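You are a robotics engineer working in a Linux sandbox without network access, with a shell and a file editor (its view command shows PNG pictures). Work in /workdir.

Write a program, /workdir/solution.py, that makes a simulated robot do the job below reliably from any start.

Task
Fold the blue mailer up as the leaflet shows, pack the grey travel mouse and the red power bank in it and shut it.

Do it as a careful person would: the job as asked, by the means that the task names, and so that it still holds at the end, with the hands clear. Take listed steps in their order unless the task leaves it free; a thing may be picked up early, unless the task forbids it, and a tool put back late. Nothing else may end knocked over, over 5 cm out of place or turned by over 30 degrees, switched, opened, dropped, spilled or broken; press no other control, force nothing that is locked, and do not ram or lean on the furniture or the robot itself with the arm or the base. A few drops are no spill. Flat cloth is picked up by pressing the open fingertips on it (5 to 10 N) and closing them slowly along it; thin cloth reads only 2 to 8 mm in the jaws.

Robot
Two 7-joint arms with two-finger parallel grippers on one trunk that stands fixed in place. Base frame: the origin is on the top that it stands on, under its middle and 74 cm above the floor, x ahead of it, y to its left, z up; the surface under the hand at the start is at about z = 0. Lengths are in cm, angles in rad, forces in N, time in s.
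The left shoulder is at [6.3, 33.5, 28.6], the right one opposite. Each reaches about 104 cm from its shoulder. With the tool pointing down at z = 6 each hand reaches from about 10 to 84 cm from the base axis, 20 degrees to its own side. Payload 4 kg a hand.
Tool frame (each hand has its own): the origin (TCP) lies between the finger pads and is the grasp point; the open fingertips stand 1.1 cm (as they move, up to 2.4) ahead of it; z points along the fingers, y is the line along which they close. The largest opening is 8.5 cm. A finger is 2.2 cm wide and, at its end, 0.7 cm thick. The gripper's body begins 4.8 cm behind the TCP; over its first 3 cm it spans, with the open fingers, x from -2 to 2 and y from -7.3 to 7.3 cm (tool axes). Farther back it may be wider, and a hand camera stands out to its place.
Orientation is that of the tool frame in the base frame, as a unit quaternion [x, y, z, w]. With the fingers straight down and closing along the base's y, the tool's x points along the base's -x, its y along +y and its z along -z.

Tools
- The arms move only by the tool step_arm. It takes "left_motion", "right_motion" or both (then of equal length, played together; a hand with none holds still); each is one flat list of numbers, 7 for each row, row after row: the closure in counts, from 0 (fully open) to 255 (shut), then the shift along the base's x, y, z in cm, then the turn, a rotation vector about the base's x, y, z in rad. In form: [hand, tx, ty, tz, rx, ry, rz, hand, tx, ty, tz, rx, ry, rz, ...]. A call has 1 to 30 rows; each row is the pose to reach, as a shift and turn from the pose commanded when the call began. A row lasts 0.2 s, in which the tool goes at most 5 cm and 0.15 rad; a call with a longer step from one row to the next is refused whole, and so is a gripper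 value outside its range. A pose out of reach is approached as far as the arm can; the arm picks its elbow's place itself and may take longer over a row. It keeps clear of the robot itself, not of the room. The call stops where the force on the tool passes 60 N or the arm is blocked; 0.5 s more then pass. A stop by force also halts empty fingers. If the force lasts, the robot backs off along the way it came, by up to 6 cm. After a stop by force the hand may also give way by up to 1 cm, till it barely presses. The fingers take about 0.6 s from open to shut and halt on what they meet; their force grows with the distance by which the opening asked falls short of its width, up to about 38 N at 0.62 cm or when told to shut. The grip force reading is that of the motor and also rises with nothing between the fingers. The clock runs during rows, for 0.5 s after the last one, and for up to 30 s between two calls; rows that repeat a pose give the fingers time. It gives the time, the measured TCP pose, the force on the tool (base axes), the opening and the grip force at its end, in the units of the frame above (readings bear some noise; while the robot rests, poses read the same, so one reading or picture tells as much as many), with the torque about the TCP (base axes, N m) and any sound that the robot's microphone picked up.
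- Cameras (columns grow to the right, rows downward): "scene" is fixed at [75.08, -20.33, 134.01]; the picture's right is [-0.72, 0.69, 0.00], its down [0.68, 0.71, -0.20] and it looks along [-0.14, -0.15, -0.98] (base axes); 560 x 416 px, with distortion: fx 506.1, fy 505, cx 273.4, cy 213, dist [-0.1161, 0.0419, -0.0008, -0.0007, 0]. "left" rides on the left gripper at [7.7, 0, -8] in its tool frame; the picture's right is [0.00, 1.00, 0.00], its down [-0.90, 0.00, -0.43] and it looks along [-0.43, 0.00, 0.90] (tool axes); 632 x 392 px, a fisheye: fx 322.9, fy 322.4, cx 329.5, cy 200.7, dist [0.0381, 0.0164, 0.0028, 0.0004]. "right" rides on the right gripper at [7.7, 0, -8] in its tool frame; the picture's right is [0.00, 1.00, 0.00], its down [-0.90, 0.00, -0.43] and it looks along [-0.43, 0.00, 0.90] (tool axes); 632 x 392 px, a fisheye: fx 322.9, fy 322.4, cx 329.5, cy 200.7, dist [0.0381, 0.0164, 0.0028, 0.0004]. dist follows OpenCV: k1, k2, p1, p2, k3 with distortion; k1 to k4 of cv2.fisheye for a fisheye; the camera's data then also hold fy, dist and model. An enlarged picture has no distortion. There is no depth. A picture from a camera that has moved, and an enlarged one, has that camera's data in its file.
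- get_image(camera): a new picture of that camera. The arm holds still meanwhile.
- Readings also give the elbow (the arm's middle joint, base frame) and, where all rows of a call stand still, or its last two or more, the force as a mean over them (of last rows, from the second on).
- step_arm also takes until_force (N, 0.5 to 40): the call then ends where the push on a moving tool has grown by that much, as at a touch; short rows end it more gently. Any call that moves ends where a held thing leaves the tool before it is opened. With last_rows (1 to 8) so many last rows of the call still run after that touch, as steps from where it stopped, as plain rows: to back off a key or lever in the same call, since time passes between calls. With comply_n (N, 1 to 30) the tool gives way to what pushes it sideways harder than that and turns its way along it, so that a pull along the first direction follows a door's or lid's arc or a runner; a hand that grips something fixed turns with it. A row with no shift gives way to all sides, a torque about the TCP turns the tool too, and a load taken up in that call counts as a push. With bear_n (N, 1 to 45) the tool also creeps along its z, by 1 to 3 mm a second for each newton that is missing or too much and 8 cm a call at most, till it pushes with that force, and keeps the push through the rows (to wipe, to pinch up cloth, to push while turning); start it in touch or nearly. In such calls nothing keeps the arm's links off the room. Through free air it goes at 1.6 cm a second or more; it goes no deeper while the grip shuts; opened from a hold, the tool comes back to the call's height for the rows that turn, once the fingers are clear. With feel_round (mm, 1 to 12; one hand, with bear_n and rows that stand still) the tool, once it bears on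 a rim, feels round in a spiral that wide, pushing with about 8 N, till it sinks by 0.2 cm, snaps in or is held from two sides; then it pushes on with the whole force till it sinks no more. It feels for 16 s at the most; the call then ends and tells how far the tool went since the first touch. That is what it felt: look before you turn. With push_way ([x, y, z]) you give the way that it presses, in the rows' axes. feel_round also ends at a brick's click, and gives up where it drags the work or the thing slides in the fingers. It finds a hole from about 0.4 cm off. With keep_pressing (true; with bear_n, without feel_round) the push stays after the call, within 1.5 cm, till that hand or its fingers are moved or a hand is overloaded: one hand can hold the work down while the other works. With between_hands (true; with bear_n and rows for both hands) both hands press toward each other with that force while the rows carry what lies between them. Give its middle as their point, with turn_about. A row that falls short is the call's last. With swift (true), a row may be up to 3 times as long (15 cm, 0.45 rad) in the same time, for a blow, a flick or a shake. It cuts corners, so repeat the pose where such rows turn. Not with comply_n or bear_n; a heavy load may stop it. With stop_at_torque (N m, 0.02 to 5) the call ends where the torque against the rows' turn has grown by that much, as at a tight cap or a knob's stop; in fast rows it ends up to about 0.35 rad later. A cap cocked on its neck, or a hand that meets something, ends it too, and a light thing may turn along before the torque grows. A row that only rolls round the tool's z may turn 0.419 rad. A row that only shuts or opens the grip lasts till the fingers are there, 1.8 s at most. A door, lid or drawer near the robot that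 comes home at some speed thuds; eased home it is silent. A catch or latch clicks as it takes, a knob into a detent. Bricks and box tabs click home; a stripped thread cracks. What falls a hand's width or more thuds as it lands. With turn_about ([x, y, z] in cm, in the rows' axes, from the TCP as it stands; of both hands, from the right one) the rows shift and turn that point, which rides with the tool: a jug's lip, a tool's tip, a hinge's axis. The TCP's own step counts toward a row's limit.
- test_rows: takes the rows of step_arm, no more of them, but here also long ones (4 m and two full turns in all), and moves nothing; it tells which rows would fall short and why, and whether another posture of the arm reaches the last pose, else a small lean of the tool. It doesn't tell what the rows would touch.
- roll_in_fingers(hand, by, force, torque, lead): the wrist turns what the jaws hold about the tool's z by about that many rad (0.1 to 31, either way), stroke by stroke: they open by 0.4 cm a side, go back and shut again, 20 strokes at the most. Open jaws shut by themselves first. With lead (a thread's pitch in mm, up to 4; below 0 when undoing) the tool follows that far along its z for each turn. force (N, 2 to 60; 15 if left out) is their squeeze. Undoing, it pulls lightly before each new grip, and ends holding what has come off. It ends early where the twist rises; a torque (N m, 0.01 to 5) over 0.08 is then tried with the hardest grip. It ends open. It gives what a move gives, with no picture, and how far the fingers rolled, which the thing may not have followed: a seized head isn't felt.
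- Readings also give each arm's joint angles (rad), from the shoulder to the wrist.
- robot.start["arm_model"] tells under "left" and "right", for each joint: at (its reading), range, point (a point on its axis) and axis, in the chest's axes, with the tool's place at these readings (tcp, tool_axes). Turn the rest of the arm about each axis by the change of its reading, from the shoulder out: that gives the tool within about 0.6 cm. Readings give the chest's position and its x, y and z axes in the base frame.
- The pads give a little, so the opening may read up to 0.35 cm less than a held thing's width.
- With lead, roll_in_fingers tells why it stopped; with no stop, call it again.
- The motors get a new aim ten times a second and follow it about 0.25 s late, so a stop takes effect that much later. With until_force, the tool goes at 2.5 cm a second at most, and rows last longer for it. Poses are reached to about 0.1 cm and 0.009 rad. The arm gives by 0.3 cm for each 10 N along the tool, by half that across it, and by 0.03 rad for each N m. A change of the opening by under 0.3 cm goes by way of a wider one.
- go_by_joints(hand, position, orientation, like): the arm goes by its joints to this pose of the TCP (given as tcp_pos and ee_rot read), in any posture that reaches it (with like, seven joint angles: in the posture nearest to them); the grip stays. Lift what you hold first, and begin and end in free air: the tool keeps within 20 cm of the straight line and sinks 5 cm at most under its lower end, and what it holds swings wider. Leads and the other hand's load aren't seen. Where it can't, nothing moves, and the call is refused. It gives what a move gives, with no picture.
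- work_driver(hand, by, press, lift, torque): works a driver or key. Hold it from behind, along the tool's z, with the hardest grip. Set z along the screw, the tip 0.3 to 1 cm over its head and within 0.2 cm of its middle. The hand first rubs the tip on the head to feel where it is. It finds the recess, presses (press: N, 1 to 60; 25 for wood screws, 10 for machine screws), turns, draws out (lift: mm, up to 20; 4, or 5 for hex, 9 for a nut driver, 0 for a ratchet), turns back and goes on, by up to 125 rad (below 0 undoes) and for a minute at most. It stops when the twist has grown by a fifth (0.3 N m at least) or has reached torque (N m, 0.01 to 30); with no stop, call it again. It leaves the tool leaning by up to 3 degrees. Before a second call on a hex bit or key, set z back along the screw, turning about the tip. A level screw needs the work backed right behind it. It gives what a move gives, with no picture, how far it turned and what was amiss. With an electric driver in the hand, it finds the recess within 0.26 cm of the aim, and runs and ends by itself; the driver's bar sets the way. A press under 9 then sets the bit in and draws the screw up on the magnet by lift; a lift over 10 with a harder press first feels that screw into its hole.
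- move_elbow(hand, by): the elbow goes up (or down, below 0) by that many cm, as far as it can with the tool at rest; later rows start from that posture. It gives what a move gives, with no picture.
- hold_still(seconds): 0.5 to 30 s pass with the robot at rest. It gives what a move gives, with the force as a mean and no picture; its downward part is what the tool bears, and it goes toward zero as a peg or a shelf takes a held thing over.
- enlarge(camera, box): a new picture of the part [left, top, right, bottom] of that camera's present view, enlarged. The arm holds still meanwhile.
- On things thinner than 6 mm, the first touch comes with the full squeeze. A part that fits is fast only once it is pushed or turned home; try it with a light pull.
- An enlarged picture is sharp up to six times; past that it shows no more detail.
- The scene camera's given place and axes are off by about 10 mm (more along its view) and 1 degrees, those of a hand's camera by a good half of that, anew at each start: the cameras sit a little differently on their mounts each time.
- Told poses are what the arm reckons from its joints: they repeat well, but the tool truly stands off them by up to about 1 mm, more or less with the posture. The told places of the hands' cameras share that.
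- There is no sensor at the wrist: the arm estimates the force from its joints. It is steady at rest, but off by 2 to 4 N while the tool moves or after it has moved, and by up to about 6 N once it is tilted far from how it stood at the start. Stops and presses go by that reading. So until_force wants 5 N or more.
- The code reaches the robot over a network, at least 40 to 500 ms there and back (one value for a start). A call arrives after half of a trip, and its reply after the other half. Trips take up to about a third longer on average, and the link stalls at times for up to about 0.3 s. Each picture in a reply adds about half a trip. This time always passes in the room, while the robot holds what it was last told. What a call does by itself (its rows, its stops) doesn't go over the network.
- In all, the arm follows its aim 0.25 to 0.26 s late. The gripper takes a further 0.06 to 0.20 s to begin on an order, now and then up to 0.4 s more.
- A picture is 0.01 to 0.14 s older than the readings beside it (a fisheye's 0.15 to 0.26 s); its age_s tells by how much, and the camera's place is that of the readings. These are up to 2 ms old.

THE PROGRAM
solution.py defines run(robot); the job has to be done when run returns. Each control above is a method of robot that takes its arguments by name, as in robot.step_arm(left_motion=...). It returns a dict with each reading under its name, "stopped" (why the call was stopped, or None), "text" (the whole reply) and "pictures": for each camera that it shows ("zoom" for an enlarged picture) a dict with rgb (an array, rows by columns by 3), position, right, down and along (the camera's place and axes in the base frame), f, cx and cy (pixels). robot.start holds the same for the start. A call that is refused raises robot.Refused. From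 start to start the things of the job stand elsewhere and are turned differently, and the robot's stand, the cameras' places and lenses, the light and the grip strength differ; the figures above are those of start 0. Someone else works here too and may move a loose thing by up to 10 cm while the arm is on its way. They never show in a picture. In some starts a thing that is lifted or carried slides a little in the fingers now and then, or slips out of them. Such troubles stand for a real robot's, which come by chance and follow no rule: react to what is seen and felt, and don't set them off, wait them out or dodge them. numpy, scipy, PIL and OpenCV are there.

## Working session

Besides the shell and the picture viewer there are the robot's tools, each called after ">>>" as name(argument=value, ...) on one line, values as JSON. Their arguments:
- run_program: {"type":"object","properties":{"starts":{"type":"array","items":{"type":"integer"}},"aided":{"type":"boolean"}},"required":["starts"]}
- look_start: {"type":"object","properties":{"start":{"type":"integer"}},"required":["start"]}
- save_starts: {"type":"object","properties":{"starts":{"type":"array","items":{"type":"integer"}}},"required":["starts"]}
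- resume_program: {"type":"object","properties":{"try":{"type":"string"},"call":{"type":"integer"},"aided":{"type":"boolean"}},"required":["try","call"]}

Start 0 reads:
time_s: 0.0
left_tcp_pos: [54.32, -0.4, 33.05]
left_ee_rot: [0.0, 1.0, 0.0, 0.0]
left_contact_force: [0.0, 0.0, 0.0]
left_wrist_torque: [0.0, 0.0, 0.0]
left_finger_gap: 8.52
left_grasp_force: 0.1
left_joint angles: [0.55, 0.719, -0.148, 0.74, 0.098, 1.688, 2.492]
left_elbow: [29.89, 19.0, 60.31]
right_tcp_pos: [47.91, -51.0, 27.39]
right_ee_rot: [-0.001, 1.0, 0.0, 0.0]
right_contact_force: [0.0, 0.0, 0.0]
right_wrist_torque: [0.0, 0.0, 0.0]
right_finger_gap: 8.52
right_grasp_force: 0.0
right_joint angles: [0.059, 0.426, 0.702, 1.511, -0.279, 1.307, -2.468]
right_elbow: [23.81, -32.61, 66.7]
chest position: [-0.0, 0.0, 28.58]
chest axes: [[1.0, 0.0004, 0.0], [-0.0004, 1.0, 0.0], [0.0, 0.0, 1.0]]
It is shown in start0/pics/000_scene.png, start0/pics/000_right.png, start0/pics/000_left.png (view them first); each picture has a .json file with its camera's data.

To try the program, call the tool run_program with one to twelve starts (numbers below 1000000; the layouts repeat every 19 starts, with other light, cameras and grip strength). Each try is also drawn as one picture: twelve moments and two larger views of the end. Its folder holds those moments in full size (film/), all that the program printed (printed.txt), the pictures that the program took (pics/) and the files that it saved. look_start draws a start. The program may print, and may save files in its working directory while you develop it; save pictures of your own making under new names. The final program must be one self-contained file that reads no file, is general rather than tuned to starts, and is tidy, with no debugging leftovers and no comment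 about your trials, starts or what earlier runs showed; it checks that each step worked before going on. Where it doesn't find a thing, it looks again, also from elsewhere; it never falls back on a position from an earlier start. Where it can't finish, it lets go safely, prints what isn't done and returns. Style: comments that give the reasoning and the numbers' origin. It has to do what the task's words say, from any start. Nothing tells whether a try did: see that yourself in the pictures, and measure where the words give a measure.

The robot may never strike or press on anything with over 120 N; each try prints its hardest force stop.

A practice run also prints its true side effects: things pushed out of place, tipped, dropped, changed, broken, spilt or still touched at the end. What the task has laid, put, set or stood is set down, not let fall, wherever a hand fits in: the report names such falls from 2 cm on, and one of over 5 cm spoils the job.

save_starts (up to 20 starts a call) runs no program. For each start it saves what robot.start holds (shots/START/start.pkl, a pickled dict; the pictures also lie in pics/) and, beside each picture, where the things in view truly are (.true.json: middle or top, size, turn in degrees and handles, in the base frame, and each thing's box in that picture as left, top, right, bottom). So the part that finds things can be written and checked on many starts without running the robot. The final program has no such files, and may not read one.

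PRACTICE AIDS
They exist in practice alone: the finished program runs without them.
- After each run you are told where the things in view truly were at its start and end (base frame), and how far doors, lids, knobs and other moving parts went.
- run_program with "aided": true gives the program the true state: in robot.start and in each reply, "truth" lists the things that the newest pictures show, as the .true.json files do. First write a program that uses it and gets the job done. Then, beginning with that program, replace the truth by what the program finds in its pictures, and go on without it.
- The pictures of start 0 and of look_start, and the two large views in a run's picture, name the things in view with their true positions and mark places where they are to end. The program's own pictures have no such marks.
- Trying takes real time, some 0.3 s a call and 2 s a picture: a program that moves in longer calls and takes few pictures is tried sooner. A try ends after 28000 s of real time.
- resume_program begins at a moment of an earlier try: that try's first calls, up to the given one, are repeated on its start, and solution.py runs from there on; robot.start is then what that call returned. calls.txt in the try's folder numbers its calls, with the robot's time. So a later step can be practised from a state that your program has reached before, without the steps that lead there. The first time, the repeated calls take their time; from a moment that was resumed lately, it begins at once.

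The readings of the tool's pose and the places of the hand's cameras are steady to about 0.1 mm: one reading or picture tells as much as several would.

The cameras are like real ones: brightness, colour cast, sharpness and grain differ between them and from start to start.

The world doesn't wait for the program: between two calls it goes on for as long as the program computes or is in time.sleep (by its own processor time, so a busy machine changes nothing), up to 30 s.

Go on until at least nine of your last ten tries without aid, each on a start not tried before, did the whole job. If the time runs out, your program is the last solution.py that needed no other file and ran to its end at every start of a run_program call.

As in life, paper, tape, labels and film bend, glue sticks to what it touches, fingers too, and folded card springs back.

```bash
cd /workdir; ls -laR . | head -50; cat start0/pics/*.json; nproc; free -g; python3 --version
```

```text
.:
total 16
drwxr-xr-x  4 agent agent 4096 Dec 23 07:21 .
drwxr-xr-x 22 root  root  4096 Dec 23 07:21 ..
drwxr-xr-x  2 agent agent 4096 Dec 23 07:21 pics
drwxr-xr-x  3 agent agent 4096 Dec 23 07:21 start0

./pics:
total 8
drwxr-xr-x 2 agent agent 4096 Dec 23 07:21 .
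drwxr-xr-x 4 agent agent 4096 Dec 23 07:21 ..

./start0:
total 12
drwxr-xr-x 3 agent agent 4096 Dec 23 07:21 .
drwxr-xr-x 4 agent agent 4096 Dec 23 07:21 ..
drwxr-xr-x 2 agent agent 4096 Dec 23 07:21 pics

./start0/pics:
total 1060
drwxr-xr-x 2 agent agent   4096 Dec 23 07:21 .
drwxr-xr-x 3 agent agent   4096 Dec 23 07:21 ..
-rw-r--r-- 1 agent agent    266 Jan  1  1970 000_left.json
-rw-r--r-- 1 agent agent 382207 Jan  1  1970 000_left.png
-rw-r--r-- 1 agent agent    270 Jan  1  1970 000_right.json
-rw-r--r-- 1 agent agent 358774 Jan  1  1970 000_right.png
-rw-r--r-- 1 agent agent    275 Jan  1  1970 000_scene.json
-rw-r--r-- 1 agent agent 318828 Jan  1  1970 000_scene.png
{"position": [46.54, -0.36, 41.08], "right": [0.0005, 1.0, -0.0013], "down": [0.9023, 0.0001, 0.431], "along": [0.431, -0.0014, -0.9023], "f": 322.9, "cx": 329.5, "cy": 200.7, "fy": 322.4, "dist": [0.0381, 0.0164, 0.0028, 0.0004], "model": "fisheye", "age_s": 0.218}{"position": [40.18, -51.09, 35.38], "right": [-0.0008, 1.0, -0.0016], "down": [0.9026, 0.0014, 0.4306], "along": [0.4306, -0.0012, -0.9026], "f": 322.9, "cx": 329.5, "cy": 200.7, "fy": 322.4, "dist": [0.0381, 0.0164, 0.0028, 0.0004], "model": "fisheye", "age_s": 0.171}{"position": [75.08, -20.33, 134.01], "right": [-0.7224, 0.6915, 0.0], "down": [0.677, 0.7072, -0.2041], "along": [-0.1411, -0.1474, -0.979], "f": 506.1, "cx": 273.4, "cy": 213.0, "fy": 505.0, "dist": [-0.1161, 0.0419, -0.0008, -0.0007, 0], "model": "radial", "age_s": 0.101}2
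               total        used        free      shared  buff/cache   available
Mem:               3           0           3           0           0           3
Swap:              0           0           0
Python 3.13.15
```

View /workdir/start0/pics/000_scene.png

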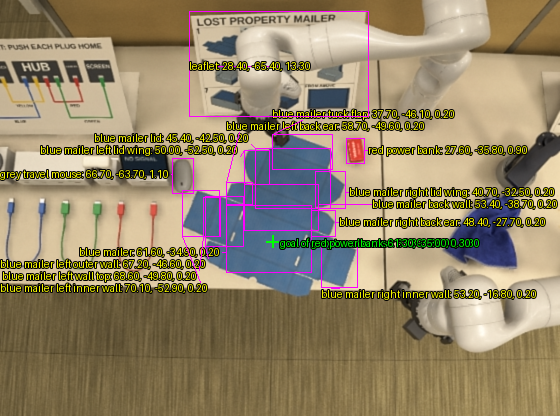

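View /workdir/start0/pics/000_left.png

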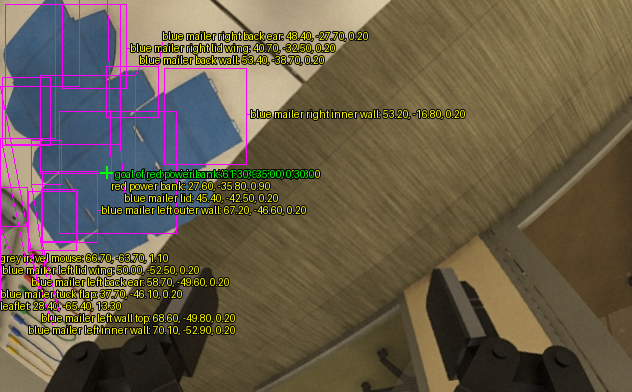

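View /workdir/start0/pics/000_right.png

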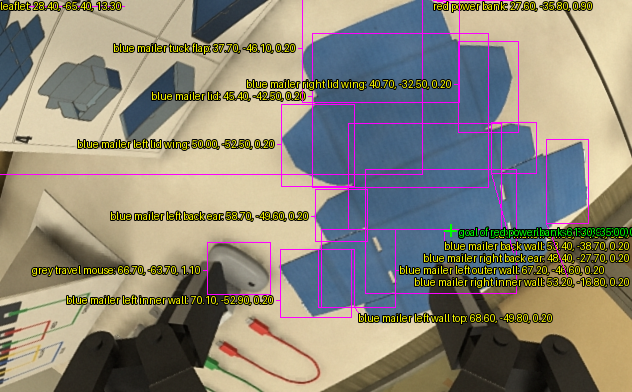

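>>> save_starts(starts=[0,1,2,3,4,5,6,7,8,9,10,11,12,13,14,15,16,17,18])

```text
shots/0: start.pkl, pics/000_scene.true.json, pics/000_right.true.json, pics/000_left.true.json
shots/1: start.pkl, pics/000_scene.true.json, pics/000_right.true.json, pics/000_left.true.json
shots/2: start.pkl, pics/000_scene.true.json, pics/000_right.true.json, pics/000_left.true.json
shots/3: start.pkl, pics/000_scene.true.json, pics/000_right.true.json, pics/000_left.true.json
shots/4: start.pkl, pics/000_scene.true.json, pics/000_right.true.json, pics/000_left.true.json
shots/5: start.pkl, pics/000_scene.true.json, pics/000_right.true.json, pics/000_left.true.json
shots/6: start.pkl, pics/000_scene.true.json, pics/000_right.true.json, pics/000_left.true.json
shots/7: start.pkl, pics/000_scene.true.json, pics/000_right.true.json, pics/000_left.true.json
shots/8: start.pkl, pics/000_scene.true.json, pics/000_right.true.json, pics/000_left.true.json
shots/9: start.pkl, pics/000_scene.true.json, pics/000_right.true.json, pics/000_left.true.json
shots/10: start.pkl, pics/000_scene.true.json, pics/000_right.true.json, pics/000_left.true.json
shots/11: start.pkl, pics/000_scene.true.json, pics/000_right.true.json, pics/000_left.true.json
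shots/12: start.pkl, pics/000_scene.true.json, pics/000_right.true.json, pics/000_left.true.json
shots/13: start.pkl, pics/000_scene.true.json, pics/000_right.true.json, pics/000_left.true.json
shots/14: start.pkl, pics/000_scene.true.json, pics/000_right.true.json, pics/000_left.true.json
shots/15: start.pkl, pics/000_scene.true.json, pics/000_right.true.json, pics/000_left.true.json
shots/16: start.pkl, pics/000_scene.true.json, pics/000_right.true.json, pics/000_left.true.json
shots/17: start.pkl, pics/000_scene.true.json, pics/000_right.true.json, pics/000_left.true.json
shots/18: start.pkl, pics/000_scene.true.json, pics/000_right.true.json, pics/000_left.true.json
```

```bash
cd /workdir; ls shots shots/0 shots/0/pics; cat shots/0/pics/*scene.true.json
```

```text
shots:
0
1
10
11
12
13
14
15
16
17
18
2
3
4
5
6
7
8
9

shots/0:
pics
start.pkl

shots/0/pics:
000_left.json
000_left.png
000_left.true.json
000_right.json
000_right.png
000_right.true.json
000_scene.json
000_scene.png
000_scene.true.json
{"time_s": 0.0, "things": [{"name": "blue mailer", "centre": [61.6, -34.9, 0.2], "size": [19.6, 11.8, 0.3], "yaw": 115.0, "tilt": 0, "foot_top_z": [0.0, 0.3], "box": [226, 205, 311, 272]}, {"name": "grey travel mouse", "centre": [66.7, -63.7, 1.1], "size": [5.4, 9.4, 2.2], "yaw": -40.0, "tilt": 0, "foot_top_z": [0.0, 2.2], "box": [172, 158, 193, 193]}, {"name": "blue mailer inside", "top": [61.3, -35.0, 0.3], "size": [15.2, 9.1], "yaw": 115.0}, {"name": "red power bank", "centre": [27.6, -35.8, 0.9], "size": [6.6, 4.2, 1.8], "yaw": -127.0, "tilt": 0, "foot_top_z": [0.0, 1.8], "box": [346, 138, 364, 163]}, {"name": "blue mailer left lid wing", "centre": [50.0, -52.5, 0.2], "handles": [[49.9, -55.1, 0.2]], "moves": "turns", "axis": [-0.91, -0.42, 0.0], "pivot": [49.2, -50.3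, 0.2], "now": 0.0, "shut_open": [90.0, 0.0], "box": [244, 150, 269, 184]}, {"name": "blue mailer lid", "centre": [45.4, -42.5, 0.2], "moves": "turns", "axis": [-0.42, 0.91, 0.0], "pivot": [50.6, -40.0, 0.2], "now": -0.0, "shut_open": [90.0, 0.0], "box": [255, 148, 330, 208]}, {"name": "blue mailer left back ear", "centre": [58.7, -49.6, 0.2], "handles": [[59.9, -51.3, 0.2]], "moves": "turns", "axis": [-0.91, -0.42, 0.0], "pivot": [57.4, -47.3, 0.2], "now": 0.0, "shut_open": [90.0, 0.0], "box": [226, 182, 252, 204]}, {"name": "blue mailer tuck flap", "centre": [37.7, -46.1, 0.2], "handles": [[35.9, -46.9, 0.2]], "moves": "turns", "axis": [-0.42, 0.91, 0.0], "pivot": [40.2, -44.9, 0.2], "now": -0.0, "shut_open": [90.0, 0.0], "box": [272, 134, 332, 169]}, {"name": "leaflet", "centre": [28.4, -65.4, 13.3], "size": [42.0, 19.3, 26.5], "yaw": 138.0, "tilt": 0, "foot_top_z": [0.0, 26.5], "box": [189, 11, 368, 116]}, {"name": "blue mailer back wall", "centre": [53.4, -38.7, 0.2], "moves": "turns", "axis": [-0.42, 0.91, 0.0], "pivot": [56.3, -37.4, 0.2], "now": -0.0, "shut_open": [90.0, 0.0], "box": [244, 184, 318, 230]}, {"name": "blue mailer left outer wall", "centre": [67.2, -46.6, 0.2], "moves": "turns", "axis": [-0.91, -0.42, 0.0], "pivot": [65.8, -43.8, 0.2], "now": -0.0, "shut_open": [90.0, 0.0], "box": [205, 196, 243, 246]}, {"name": "blue mailer right lid wing", "centre": [40.7, -32.5, 0.2], "handles": [[38.6, -31.0, 0.2]], "moves": "turns", "axis": [0.91, 0.42, 0.0], "pivot": [41.9, -34.5, 0.2], "now": 0.0, "shut_open": [90.0, 0.0], "box": [315, 171, 345, 208]}, {"name": "blue mailer left wall top", "centre": [68.6, -49.8, 0.2], "moves": "turns", "axis": [-0.91, -0.42, 0.0], "pivot": [68.5, -49.5, 0.2], "now": 0.0, "shut_open": [90.0, 0.0], "box": [203, 197, 220, 236]},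 {"name": "blue mailer left inner wall", "centre": [70.1, -52.9, 0.2], "handles": [[71.1, -55.0, 0.2]], "moves": "turns", "axis": [-0.91, -0.42, 0.0], "pivot": [68.8, -50.1, 0.2], "now": 0.0, "shut_open": [90.0, 0.0], "box": [182, 190, 219, 236]}, {"name": "blue mailer right back ear", "centre": [48.4, -27.7, 0.2], "handles": [[47.9, -25.6, 0.2]], "moves": "turns", "axis": [0.91, 0.42, 0.0], "pivot": [49.4, -30.1, 0.2], "now": 0.0, "shut_open": [90.0, 0.0], "box": [311, 210, 335, 236]}, {"name": "blue mailer right inner wall", "centre": [53.2, -16.8, 0.2], "handles": [[52.2, -14.7, 0.2]], "moves": "turns", "axis": [0.91, 0.42, 0.0], "pivot": [54.5, -19.7, 0.2], "now": 0.0, "shut_open": [90.0, 0.0], "box": [321, 241, 357, 287]}]}
```

```bash
cd /workdir; cat > lib0.py <<'E'
import json,glob,numpy as np
def things(s):
    d={}
    for c in ['scene','right','left']:
        for t in json.load(open(f'shots/{s}/pics/000_{c}.true.json'))['things']:
            d.setdefault(t['name'],t)
    return d
E
python3 - <<'E'
from lib0 import *
import pickle
for s in range(19):
    d=things(s)
    st=pickle.load(open(f'shots/{s}/start.pkl','rb'))
    m=d['blue mailer']
    print(s,m['centre'],m['size'],m['yaw'], 'mouse',[d.get('grey travel mouse',{}).get(k) for k in('centre','size','yaw')],'pb',[d.get('red power bank',{}).get(k) for k in('centre','size','yaw')],'leaf',[d.get('leaflet',{}).get(k) for k in('centre','yaw')])
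print(st.keys())
print(st['text'])
print(st['arm_model'])
allnames=set()
for s in range(19): allnames|=set(things(s))
print(allnames)
E
```

```text
0 [61.6, -34.9, 0.2] [19.6, 11.8, 0.3] 115.0 mouse [[66.7, -63.7, 1.1], [5.4, 9.4, 2.2], -40.0] pb [[27.6, -35.8, 0.9], [6.6, 4.2, 1.8], -127.0] leaf [[28.4, -65.4, 13.3], 138.0]
1 [61.6, -39.1, 0.2] [19.6, 11.8, 0.3] 133.0 mouse [[60.0, -67.9, 1.1], [5.4, 9.4, 2.2], 103.0] pb [[23.4, -36.1, 0.9], [6.6, 4.2, 1.8], 177.0] leaf [[24.2, -62.3, 13.3], 137.0]
2 [58.8, -30.5, 0.2] [19.6, 11.8, 0.3] 165.0 mouse [[57.6, -68.4, 1.1], [5.4, 9.4, 2.2], -164.0] pb [[29.9, -32.5, 0.9], [6.6, 4.2, 1.8], 162.0] leaf [[31.4, -67.6, 13.3], 138.0]
3 [62.4, -38.0, 0.2] [19.6, 11.8, 0.3] 124.0 mouse [[63.3, -66.0, 1.1], [5.4, 9.4, 2.2], 105.0] pb [[29.3, -35.2, 0.9], [6.6, 4.2, 1.8], 8.0] leaf [[24.4, -63.9, 13.3], 135.0]
4 [60.9, -37.9, 0.2] [19.6, 11.8, 0.3] 125.0 mouse [[59.9, -64.7, 1.1], [5.4, 9.4, 2.2], 98.0] pb [[33.5, -30.1, 0.9], [6.6, 4.2, 1.8], -106.0] leaf [[30.4, -68.0, 13.3], 132.0]
5 [58.2, -37.2, 0.2] [19.6, 11.8, 0.3] 127.0 mouse [[59.5, -62.0, 1.1], [5.4, 9.4, 2.2], 2.0] pb [[22.9, -41.5, 0.9], [6.6, 4.2, 1.8], 129.0] leaf [[35.0, -74.2, 13.3], 135.0]
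6 [62.4, -39.2, 0.2] [19.6, 11.8, 0.3] 120.0 mouse [[59.9, -65.7, 1.1], [5.4, 9.4, 2.2], -171.0] pb [[28.8, -33.2, 0.9], [6.6, 4.2, 1.8], 144.0] leaf [[31.0, -66.8, 13.3], 134.0]
7 [57.3, -35.4, 0.2] [19.6, 11.8, 0.3] 106.0 mouse [[59.1, -65.5, 1.1], [5.4, 9.4, 2.2], 164.0] pb [[27.9, -25.2, 0.9], [6.6, 4.2, 1.8], 38.0] leaf [[26.6, -62.5, 13.3], 131.0]
8 [61.8, -37.3, 0.2] [19.6, 11.8, 0.3] 116.0 mouse [[58.8, -66.5, 1.1], [5.4, 9.4, 2.2], 12.0] pb [[24.3, -39.2, 0.9], [6.6, 4.2, 1.8], 67.0] leaf [[24.1, -62.1, 13.3], 134.0]
9 [58.8, -30.5, 0.2] [19.6, 11.8, 0.3] 125.0 mouse [[61.4, -70.9, 1.1], [5.4, 9.4, 2.2], -76.0] pb [[30.2, -31.2, 0.9], [6.6, 4.2, 1.8], 42.0] leaf [[24.4, -63.2, 13.3], 134.0]
10 [57.7, -34.6, 0.2] [19.6, 11.8, 0.3] 129.0 mouse [[57.5, -67.2, 1.1], [5.4, 9.4, 2.2], 82.0] pb [[26.0, -45.2, 0.9], [6.6, 4.2, 1.8], -174.0] leaf [[37.0, -72.5, 13.3], 135.0]
11 [52.7, -33.7, 0.2] [19.6, 11.8, 0.3] 142.0 mouse [[65.1, -61.4, 1.1], [5.4, 9.4, 2.2], 146.0] pb [[30.9, -30.5, 0.9], [6.6, 4.2, 1.8], -22.0] leaf [[26.5, -64.4, 13.3], 135.0]
12 [55.2, -37.3, 0.2] [19.6, 11.8, 0.3] 103.0 mouse [[64.8, -63.0, 1.1], [5.4, 9.4, 2.2], 60.0] pb [[30.6, -25.0, 0.9], [6.6, 4.2, 1.8], -160.0] leaf [[30.4, -65.5, 13.3], 137.0]
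13 [56.0, -32.9, 0.2] [19.6, 11.8, 0.3] 126.0 mouse [[63.6, -65.2, 1.1], [5.4, 9.4, 2.2], 171.0] pb [[24.6, -32.6, 0.9], [6.6, 4.2, 1.8], 16.0] leaf [[29.5, -66.7, 13.3], 133.0]
14 [61.3, -37.7, 0.2] [19.6, 11.8, 0.3] 125.0 mouse [[56.4, -65.5, 1.1], [5.4, 9.4, 2.2], 156.0] pb [[28.8, -27.0, 0.9], [6.6, 4.2, 1.8], -32.0] leaf [[25.5, -63.4, 13.3], 136.0]
15 [58.0, -35.0, 0.2] [19.6, 11.8, 0.3] 142.0 mouse [[59.5, -65.3, 1.1], [5.4, 9.4, 2.2], 92.0] pb [[31.9, -33.5, 0.9], [6.6, 4.2, 1.8], -138.0] leaf [[27.9, -66.2, 13.3], 133.0]
16 [60.2, -32.3, 0.2] [19.6, 11.8, 0.3] 130.0 mouse [[65.4, -60.5, 1.1], [5.4, 9.4, 2.2], 35.0] pb [[31.4, -32.4, 0.9], [6.6, 4.2, 1.8], -137.0] leaf [[25.4, -63.0, 13.3], 136.0]
17 [49.7, -31.3, 0.2] [19.6, 11.8, 0.3] 147.0 mouse [[61.4, -70.6, 1.1], [5.4, 9.4, 2.2], 25.0] pb [[27.0, -33.6, 0.9], [6.6, 4.2, 1.8], 0.0] leaf [[36.2, -74.2, 13.3], 137.0]
18 [57.4, -29.5, 0.2] [19.6, 11.8, 0.3] 146.0 mouse [[58.7, -65.7, 1.1], [5.4, 9.4, 2.2], -47.0] pb [[26.4, -38.6, 0.9], [6.6, 4.2, 1.8], 34.0] leaf [[34.8, -71.4, 13.3], 133.0]
dict_keys(['stopped', 'text', 'time_s', 'left_tcp_pos', 'left_ee_rot', 'left_contact_force', 'left_wrist_torque', 'left_finger_gap', 'left_grasp_force', 'left_joint angles', 'left_elbow', 'right_tcp_pos', 'right_ee_rot', 'right_contact_force', 'right_wrist_torque', 'right_finger_gap', 'right_grasp_force', 'right_joint angles', 'right_elbow', 'chest position', 'chest axes', 'pictures', 'arm_model'])
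time_s: 0.0
left_tcp_pos: [37.62, -0.43, 26.61]
left_ee_rot: [0.0, 1.0, 0.0, 0.0]
left_contact_force: [0.0, 0.0, 0.0]
left_wrist_torque: [0.0, 0.0, 0.0]
left_finger_gap: 8.5
left_grasp_force: 0.1
left_joint angles: [0.531, 0.431, -0.421, 1.485, 0.18, 1.264, 2.169]
left_elbow: [21.19, 24.71, 66.91]
right_tcp_pos: [42.93, -63.93, 28.22]
right_ee_rot: [-0.001, 1.0, 0.0, 0.0]
right_contact_force: [0.0, 0.0, 0.0]
right_wrist_torque: [0.0, 0.0, 0.0]
right_finger_gap: 8.5
right_grasp_force: 0.0
right_joint angles: [-0.391, 0.452, 0.487, 1.395, -0.209, 1.346, -2.258]
right_elbow: [23.0, -40.69, 66.29]
chest position: [-0.01, 0.01, 28.58]
chest axes: [[1.0, 0.0004, 0.0], [-0.0004, 1.0, 0.0], [0.0, 0.0, 1.0]]
{'left': {'at': [0.53128, 0.43075, -0.41993, 1.48493, 0.17942, 1.26344, 2.16997], 'range': [[-3.05433, 3.05433], [-2.19911, 2.19911], [-3.05433, 3.05433], [0.03491, 2.53073], [-3.05433, 3.05433], [-2.04204, 2.04204], [-3.05433, 3.05433]], 'point': [[6.0, 33.0, -12.83], [6.27, 33.46, 0.0], [14.17, 29.56, 19.12], [21.24, 24.73, 38.35], [31.95, 7.94, 32.16], [37.63, -0.41, 28.97], [37.62, -0.43, 12.22]], 'axis': [[0.0, 0.0, -1.0], [0.5067, 0.8621, 0.0], [0.3599, -0.2115, 0.9087], [0.7821, 0.5994, -0.1702], [0.5377, -0.7873, -0.3019], [0.8258, 0.564, 0.0], [0.0004, -0.0007, -1.0]], 'slides': [False, False, False, False, False, False, False], 'tcp': [37.63, -0.44, -1.98], 'tool_axes': [[-1.0, -0.0001, -0.0004], [-0.0001, 1.0, -0.0007], [0.0004, -0.0007, -1.0]]}, 'right': {'at': [-0.39165, 0.45204, 0.4866, 1.39469, -0.21014, 1.34652, -2.25758], 'range': [[-3.05433, 3.05433], [-2.19911, 2.19911], [-3.05433, 3.05433], [0.03491, 2.53073], [-3.05433, 3.05433], [-2.04204, 2.04204], [-3.05433, 3.05433]], 'point': [[6.0, -33.0, -12.83], [5.79, -33.5, 0.0], [14.04, -37.59, 18.93], [23.0, -40.68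, 37.72], [36.36, -55.97, 32.95], [42.92, -63.94, 30.59], [42.92, -63.94, 13.85]], 'axis': [[0.0, 0.0, 1.0], [0.3818, 0.9243, 0.0], [-0.4037, 0.1668, -0.8996], [0.7262, 0.6564, -0.2042], [-0.6186, 0.7535, 0.2226], [0.7728, 0.6346, -0.0008], [0.0007, 0.0004, 1.0]], 'slides': [False, False, False, False, False, False, False], 'tcp': [42.91, -63.94, -0.36], 'tool_axes': [[-1.0, -0.0007, 0.0007], [-0.0007, 1.0, -0.0004], [-0.0007, -0.0004, -1.0]]}}
{'blue mailer right lid wing', 'blue mailer inside', 'dishcloth', 'blue mailer', 'blue mailer left inner wall', 'blue mailer left front ear', 'blue mailer right outer wall', 'blue mailer right front ear', 'blue mailer right inner wall', 'blue mailer left back ear', 'blue mailer left outer wall', 'blue mailer right back ear', 'leaflet', 'blue mailer back wall', 'blue mailer left lid wing', 'blue mailer left wall top', 'red power bank', 'grey travel mouse', 'blue mailer front wall', 'blue mailer tuck flap', 'blue mailer lid', 'blue mailer right wall top'}
```

```bash
cd /workdir; python3 - <<'E'
from PIL import Image
W,H=560,416
for k,ss in enumerate([range(0,9),range(9,19)]):
    ss=list(ss)
    im=Image.new('RGB',(W*3,H*((len(ss)+2)//3)))
    for i,s in enumerate(ss):
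        im.paste(Image.open(f'shots/{s}/pics/000_scene.png'),(W*(i%3),H*(i//3)))
    im.save(f'pics/sheet{k}.png')
E
```

```text
(no output)
```

View /workdir/pics/sheet0.png

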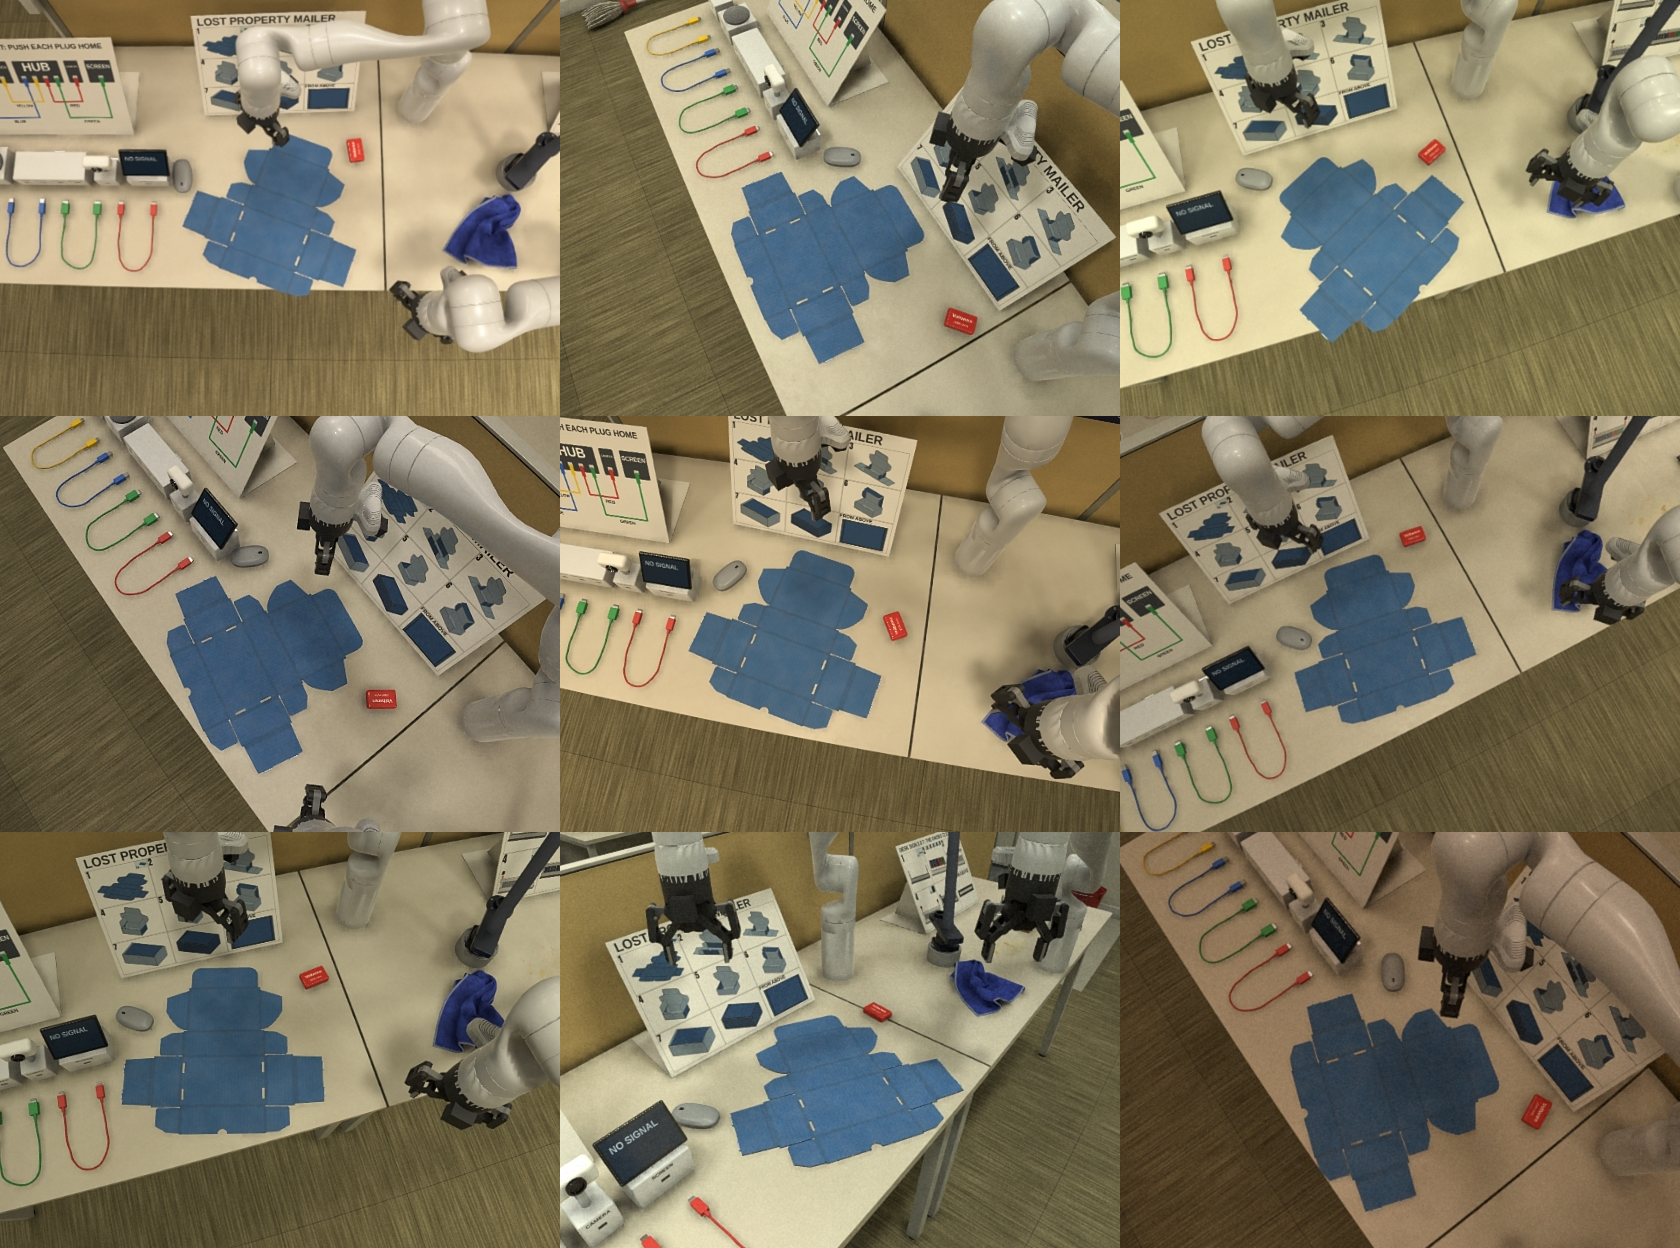

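```bash
cd /workdir; python3 - <<'E'
from lib0 import *
from collections import defaultdict
acc=defaultdict(lambda: defaultdict(list))
for s in range(19):
    d=things(s); m=d['blue mailer']; a=np.radians(m['yaw']); c=np.array(m['centre'])
    R=np.array([[np.cos(a),-np.sin(a),0],[np.sin(a),np.cos(a),0],[0,0,1]])
    for n,t in d.items():
        if 'mailer' in n:
            for k in ('centre','pivot','top'):
                if k in t: acc[n][k].append(R.T@(np.array(t[k])-c*[1,1,0]))
            if 'handles' in t: acc[n]['handle'].append(R.T@(np.array(t['handles'][0])-c*[1,1,0]))
            if 'axis' in t: acc[n]['axis'].append(R.T@np.array(t['axis']))
            if 'shut_open' in t: acc[n]['so'].append(t['shut_open'])
            if 'now' in t: acc[n]['now'].append([t['now']])
for n in sorted(acc):
    print(n,{k:np.round(np.mean(v,0),2).tolist() for k,v in acc[n].items()}, np.round(np.std(acc[n].get('centre',[[0]]),0),2))
print([things(s).get('dishcloth') for s in range(19) if 'dishcloth' in things(s)][:3])
E
cat > solution.py <<'E'
import numpy as np
from PIL import Image
def run(robot):
    s=robot.start
    print(s['text'])
    r=robot.go_by_joints(hand='right',position=[55,-35,32],orientation=[0,1,0,0])
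    print(r['text'])
    r=robot.get_image(camera='right')
    r=robot.enlarge(camera='scene',box=[180,0,380,130])
    r=robot.enlarge(camera='scene',box=[190,20,290,85])
    r=robot.enlarge(camera='scene',box=[270,20,370,85])
    r=robot.enlarge(camera='scene',box=[190,55,290,120])
    r=robot.enlarge(camera='scene',box=[270,55,370,120])
    r=robot.go_by_joints(hand='right',position=[45,-35,32],orientation=[0,1,0,0])
    r=robot.get_image(camera='right')
    r=robot.enlarge(camera='right',box=[140,30,500,300])
E
```

```text
blue mailer {'centre': [0.0, 0.0, 0.2]} [0. 0. 0.]
blue mailer back wall {'centre': [-0.02, 9.08, 0.2], 'pivot': [-0.02, 5.91, 0.2], 'axis': [1.0, 0.0, 0.0], 'so': [90.0, 0.0], 'now': [0.0]} [0.06 0.05 0.  ]
blue mailer front wall {'centre': [-0.02, -8.96, 0.2], 'pivot': [-0.02, -5.85, 0.2], 'axis': [-1.0, -0.0, 0.0], 'so': [90.0, 0.0], 'now': [0.0]} [0. 0. 0.]
blue mailer inside {'top': [0.01, 0.41, 0.3]} [0.]
blue mailer left back ear {'centre': [-12.12, 8.9, 0.2], 'pivot': [-9.5, 9.12, 0.2], 'handle': [-14.2, 8.52, 0.2], 'axis': [-0.0, 1.0, 0.0], 'so': [90.0, 0.0], 'now': [0.0]} [0.07 0.06 0.  ]
blue mailer left front ear {'centre': [-12.1, -8.91, 0.2], 'pivot': [-9.48, -9.16, 0.2], 'handle': [-14.17, -8.51, 0.2], 'axis': [-0.01, 1.0, 0.0], 'so': [90.0, 0.0], 'now': [0.0]} [0.01 0.01 0.  ]
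blue mailer left inner wall {'centre': [-19.92, -0.04, 0.2], 'pivot': [-16.84, -0.06, 0.2], 'handle': [-22.27, -0.05, 0.2], 'axis': [0.0, 1.0, 0.0], 'so': [90.0, 0.0], 'now': [0.0]} [0.03 0.04 0.  ]
blue mailer left lid wing {'centre': [-11.07, 18.0, 0.2], 'pivot': [-8.73, 17.77, 0.2], 'handle': [-13.33, 19.21, 0.2], 'axis': [-0.0, 1.0, 0.0], 'so': [90.0, 0.0], 'now': [0.0]} [0.09 0.08 0.  ]
blue mailer left outer wall {'centre': [-13.01, -0.02, 0.2], 'pivot': [-9.84, 0.01, 0.2], 'axis': [0.0, 1.0, 0.0], 'so': [90.0, 0.0], 'now': [0.0]} [0.04 0.07 0.  ]
blue mailer left wall top {'centre': [-16.5, -0.01, 0.2], 'pivot': [-16.15, -0.01, 0.2], 'axis': [-0.0, 1.0, 0.0], 'so': [90.0, 0.0], 'now': [0.0]} [0.04 0.08 0.  ]
blue mailer lid {'centre': [-0.02, 17.94, 0.2], 'pivot': [-0.01, 12.2, 0.2], 'axis': [1.0, 0.0, 0.0], 'so': [90.0, 0.0], 'now': [0.0]} [0.09 0.05 0.  ]
blue mailer right back ear {'centre': [12.11, 8.95, 0.2], 'pivot': [9.47, 9.14, 0.2], 'handle': [14.17, 8.54, 0.2], 'axis': [0.0, -1.0, 0.0], 'so': [90.0, 0.0], 'now': [0.0]} [0.05 0.06 0.  ]
blue mailer right front ear {'centre': [12.13, -8.89, 0.2], 'pivot': [9.5, -9.09, 0.2], 'handle': [14.2, -8.51, 0.2], 'axis': [0.0, -1.0, 0.0], 'so': [90.0, 0.0], 'now': [0.0]} [0.06 0.06 0.  ]
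blue mailer right inner wall {'centre': [19.92, 0.05, 0.2], 'pivot': [16.8, 0.05, 0.2], 'handle': [22.24, 0.06, 0.2], 'axis': [0.0, -1.0, 0.0], 'so': [90.0, 0.0], 'now': [0.0]} [0.03 0.1  0.  ]
blue mailer right lid wing {'centre': [10.99, 18.03, 0.2], 'pivot': [8.67, 17.79, 0.2], 'handle': [13.27, 19.24, 0.2], 'axis': [0.0, -1.0, 0.0], 'so': [90.0, 0.0], 'now': [0.0]} [0.09 0.08 0.  ]
blue mailer right outer wall {'centre': [13.01, 0.03, 0.2], 'pivot': [9.84, 0.02, 0.2], 'axis': [0.0, -1.0, 0.0], 'so': [90.0, 0.0], 'now': [0.0]} [0.03 0.08 0.  ]
blue mailer right wall top {'centre': [16.49, 0.04, 0.2], 'pivot': [16.14, 0.04, 0.2], 'axis': [0.0, -1.0, 0.0], 'so': [90.0, 0.0], 'now': [0.0]} [0.04 0.1  0.  ]
blue mailer tuck flap {'centre': [-0.05, 26.48, 0.2], 'pivot': [-0.04, 23.67, 0.2], 'handle': [-0.04, 28.49, 0.2], 'axis': [1.0, 0.0, 0.0], 'so': [90.0, 0.0], 'now': [0.0]} [0.12 0.04 0.  ]
[{'name': 'dishcloth', 'centre': [15.9, 5.5, 1.6], 'corners': [[19.8, 17.8, 0.1], [5.8, 3.3, 2.3], [12.1, -1.4, 0.7], [30.6, 0.1, 0.1]], 'top_z': 5.2, 'own_corners': [[14.9, -0.6, 0.2], [6.7, 1.9, 0.1], [20.9, 16.9, 0.1], [30.6, 0.1, 0.1]], 'lies_open': 0.33}, {'name': 'dishcloth', 'centre': [15.9, 5.5, 1.6], 'corners': [[19.8, 17.8, 0.1], [5.8, 3.3, 2.3], [12.1, -1.4, 0.7], [30.6, 0.1, 0.1]], 'top_z': 5.2, 'own_corners': [[14.9, -0.6, 0.2], [6.7, 1.9, 0.1], [20.9, 16.9, 0.1], [30.6, 0.1, 0.1]], 'lies_open': 0.33, 'box': [426, 147, 506, 219]}, {'name': 'dishcloth', 'centre': [15.9, 5.5, 1.6], 'corners': [[19.8, 17.8, 0.1], [5.8, 3.3, 2.3], [12.1, -1.4, 0.7], [30.6, 0.1, 0.1]], 'top_z': 5.2, 'own_corners': [[14.9, -0.6, 0.2], [6.7, 1.9, 0.1], [20.9, 16.9, 0.1], [30.6, 0.1, 0.1]], 'lies_open': 0.33, 'box': [421, 252, 517, 327]}]
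```

>>> run_program(starts=[0], aided=true)

```text
start 0: the program ran to its end; ended at 4 s after 10 calls; force stops 0; side effects: none; picture: runs/002_start0/film.png
truly, at the start (base frame, cm): blue mailer middle [61.6, -34.9, 0.2], turned 115.0 degrees; grey travel mouse middle [66.7, -63.7, 1.1], turned -40.0 degrees; blue mailer inside top [61.3, -35.0, 0.3], turned 115.0 degrees; red power bank middle [27.6, -35.8, 0.9], turned -127.0 degrees; blue mailer left lid wing middle [50.0, -52.5, 0.2], turned to 0.0 degrees (shut 90.0, open 0.0); blue mailer lid middle [45.4, -42.5, 0.2], turned to -0.0 degrees (shut 90.0, open 0.0); blue mailer left back ear middle [58.7, -49.6, 0.2], turned to 0.0 degrees (shut 90.0, open 0.0); blue mailer tuck flap middle [37.7, -46.1, 0.2], turned to -0.0 degrees (shut 90.0, open 0.0); leaflet middle [28.4, -65.4, 13.3], turned 138.0 degrees; blue mailer back wall middle [53.4, -38.7, 0.2], turned to -0.0 degrees (shut 90.0, open 0.0); blue mailer left outer wall middle [67.2, -46.6, 0.2], turned to -0.0 degrees (shut 90.0, open 0.0); blue mailer right lid wing middle [40.7, -32.5, 0.2], turned to 0.0 degrees (shut 90.0, open 0.0); blue mailer left wall top middle [68.6, -49.8, 0.2], turned to 0.0 degrees (shut 90.0, open 0.0); blue mailer left inner wall middle [70.1, -52.9, 0.2], turned to 0.0 degrees (shut 90.0, open 0.0); blue mailer right back ear middle [48.4, -27.7, 0.2], turned to 0.0 degrees (shut 90.0, open 0.0); blue mailer right inner wall middle [53.2, -16.8, 0.2], turned to 0.0 degrees (shut 90.0, open 0.0)
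truly, at the end (base frame, cm): blue mailer middle [61.6, -34.9, 0.2], turned 115.0 degrees; grey travel mouse middle [66.7, -63.7, 1.1], turned -40.0 degrees; blue mailer inside top [61.3, -35.0, 0.3], turned 115.0 degrees; red power bank middle [27.6, -35.8, 0.9], turned -127.0 degrees; blue mailer right lid wing middle [40.7, -32.5, 0.2], turned to 0.0 degrees (shut 90.0, open 0.0); blue mailer lid middle [45.4, -42.5, 0.2], turned to -0.0 degrees (shut 90.0, open 0.0); blue mailer right back ear middle [48.4, -27.7, 0.2], turned to 0.0 degrees (shut 90.0, open 0.0); blue mailer back wall middle [53.4, -38.7, 0.2], turned to -0.0 degrees (shut 90.0, open 0.0); blue mailer tuck flap middle [37.7, -46.1, 0.2], turned to -0.0 degrees (shut 90.0, open 0.0); blue mailer right outer wall middle [56.1, -23.1, 0.2], turned to -0.0 degrees (shut 90.0, open 0.0); blue mailer right wall top middle [54.7, -19.9, 0.2], turned to 0.0 degrees (shut 90.0, open 0.0); blue mailer left lid wing middle [50.0, -52.5, 0.2], turned to 0.0 degrees (shut 90.0, open 0.0); blue mailer right inner wall middle [53.2, -16.8, 0.2], turned to 0.0 degrees (shut 90.0, open 0.0); blue mailer left back ear middle [58.7, -49.6, 0.2], turned to 0.0 degrees (shut 90.0, open 0.0); blue mailer right front ear middle [64.6, -20.1, 0.2], turned to -0.0 degrees (shut 90.0, open 0.0); blue mailer left outer wall middle [67.2, -46.6, 0.2], turned to -0.0 degrees (shut 90.0, open 0.0)
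truly, parts that move: blue mailer left lid wing turns from 90 (shut) to 0 (open) degrees: 0 at the start, 0 to 0 on the way, 0 at the end; blue mailer lid turns from 90 (shut) to 0 (open) degrees: -0 at the start, -0 to -0 on the way, -0 at the end; blue mailer left back ear turns from 90 (shut) to 0 (open) degrees: 0 at the start, 0 to 0 on the way, 0 at the end; blue mailer tuck flap turns from 90 (shut) to 0 (open) degrees: -0 at the start, -0 to -0 on the way, -0 at the end; blue mailer back wall turns from 90 (shut) to 0 (open) degrees: -0 at the start, -0 to -0 on the way, -0 at the end; blue mailer left outer wall turns from 90 (shut) to 0 (open) degrees: -0 at the start, -0 to -0 on the way, -0 at the end; blue mailer right lid wing turns from 90 (shut) to 0 (open) degrees: 0 at the start, 0 to 0 on the way, 0 at the end; blue mailer left wall top turns from 90 (shut) to 0 (open) degrees: 0 at the start, 0 to 0 on the way, 0 at the end
time_s: 0.0
left_tcp_pos: [54.32, -0.4, 33.05]
left_ee_rot: [0.0, 1.0, 0.0, 0.0]
left_contact_force: [0.0, 0.0, 0.0]
left_wrist_torque: [0.0, 0.0, 0.0]
left_finger_gap: 8.52
left_grasp_force: 0.1
left_joint angles: [0.55, 0.719, -0.148, 0.74, 0.098, 1.688, 2.492]
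left_elbow: [29.89, 19.0, 60.31]
right_tcp_pos: [47.91, -51.0, 27.39]
right_ee_rot: [-0.001, 1.0, 0.0, 0.0]
right_contact_force: [0.0, 0.0, 0.0]
right_wrist_torque: [0.0, 0.0, 0.0]
right_finger_gap: 8.52
right_grasp_force: 0.0
right_joint angles: [0.059, 0.426, 0.702, 1.511, -0.279, 1.307, -2.468]
right_elbow: [23.81, -32.61, 66.7]
chest position: [-0.0, 0.0, 28.58]
chest axes: [[1.0, 0.0004, 0.0], [-0.0004, 1.0, 0.0], [0.0, 0.0, 1.0]]
time_s: 2.1
left_tcp_pos: [54.32, -0.38, 33.04]
left_ee_rot: [0.0, 1.0, 0.0, 0.0]
left_contact_force: [0.2, 0.2, -1.0]
left_wrist_torque: [-0.09, 0.0, -0.07]
left_finger_gap: 8.52
left_grasp_force: 0.1
left_joint angles: [0.55, 0.719, -0.148, 0.74, 0.098, 1.686, 2.492]
left_elbow: [29.89, 19.0, 60.31]
right_tcp_pos: [55.0, -35.0, 32.01]
right_ee_rot: [0.001, 1.0, 0.0, -0.002]
right_contact_force: [-0.7, 0.5, -0.4]
right_wrist_torque: [0.11, -0.13, -0.02]
right_finger_gap: 8.52
right_grasp_force: 0.0
right_joint angles: [0.578, 0.62, 1.183, 1.276, -0.567, 1.6, -2.634]
right_elbow: [27.41, -20.21, 62.51]
chest position: [-0.0, 0.0, 28.58]
chest axes: [[1.0, 0.0001, 0.0], [-0.0001, 1.0, 0.0], [0.0, 0.0, 1.0]]
```

```bash
cd /workdir; ls -R runs/002_start0; cat runs/002_start0/calls.txt; python3 - <<'E'
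from PIL import Image
import glob
for f in sorted(glob.glob('runs/002_start0/pics/*.png')): print(f,Image.open(f).size)
E
```

```text
runs/002_start0:
calls.txt
film
film.png
pics
printed.txt
solution.py

runs/002_start0/film:
00_0s.png
01_0s.png
02_0s.png
03_0s.png
04_0s.png
05_0s.png
06_4s.png
07_4s.png
08_4s.png
09_4s.png
10_4s.png
11_4s.png

runs/002_start0/pics:
000_left.json
000_left.png
000_right.json
000_right.png
000_scene.json
000_scene.png
002_right.json
002_right.png
003_zoom.json
003_zoom.png
004_zoom.json
004_zoom.png
005_zoom.json
005_zoom.png
006_zoom.json
006_zoom.png
007_zoom.json
007_zoom.png
009_right.json
009_right.png
010_zoom.json
010_zoom.png
1 2.1 s go_by_joints
2 2.1 s get_image
3 2.2 s enlarge
4 2.3 s enlarge
5 2.4 s enlarge
6 2.5 s enlarge
7 2.6 s enlarge
8 4.2 s go_by_joints
9 4.3 s get_image
10 4.4 s enlarge
runs/002_start0/pics/000_left.png (632, 392)
runs/002_start0/pics/000_right.png (632, 392)
runs/002_start0/pics/000_scene.png (560, 416)
runs/002_start0/pics/002_right.png (632, 392)
runs/002_start0/pics/003_zoom.png (560, 414)
runs/002_start0/pics/004_zoom.png (560, 414)
runs/002_start0/pics/005_zoom.png (560, 414)
runs/002_start0/pics/006_zoom.png (560, 414)
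runs/002_start0/pics/007_zoom.png (560, 414)
runs/002_start0/pics/009_right.png (632, 392)
runs/002_start0/pics/010_zoom.png (632, 632)
```

```bash
cd /workdir; python3 - <<'E'
from PIL import Image
im=Image.new('RGB',(1120,828))
for i,n in enumerate([4,5,6,7]):
    im.paste(Image.open(f'runs/002_start0/pics/00{n}_zoom.png'),(560*(i%2),414*(i//2)))
im.resize((1680,1242),Image.LANCZOS).save('pics/leaf.png')
E
cat runs/002_start0/pics/010_zoom.json
```

```text
{"position": [37.26, -35.08, 40.0], "right": [0.0029, 1.0, -0.0012], "down": [0.9018, -0.0021, 0.4322], "along": [0.4322, -0.0023, -0.9018], "f": 468.7, "cx": 336.2, "cy": 384.8, "age_s": 0.175}
```

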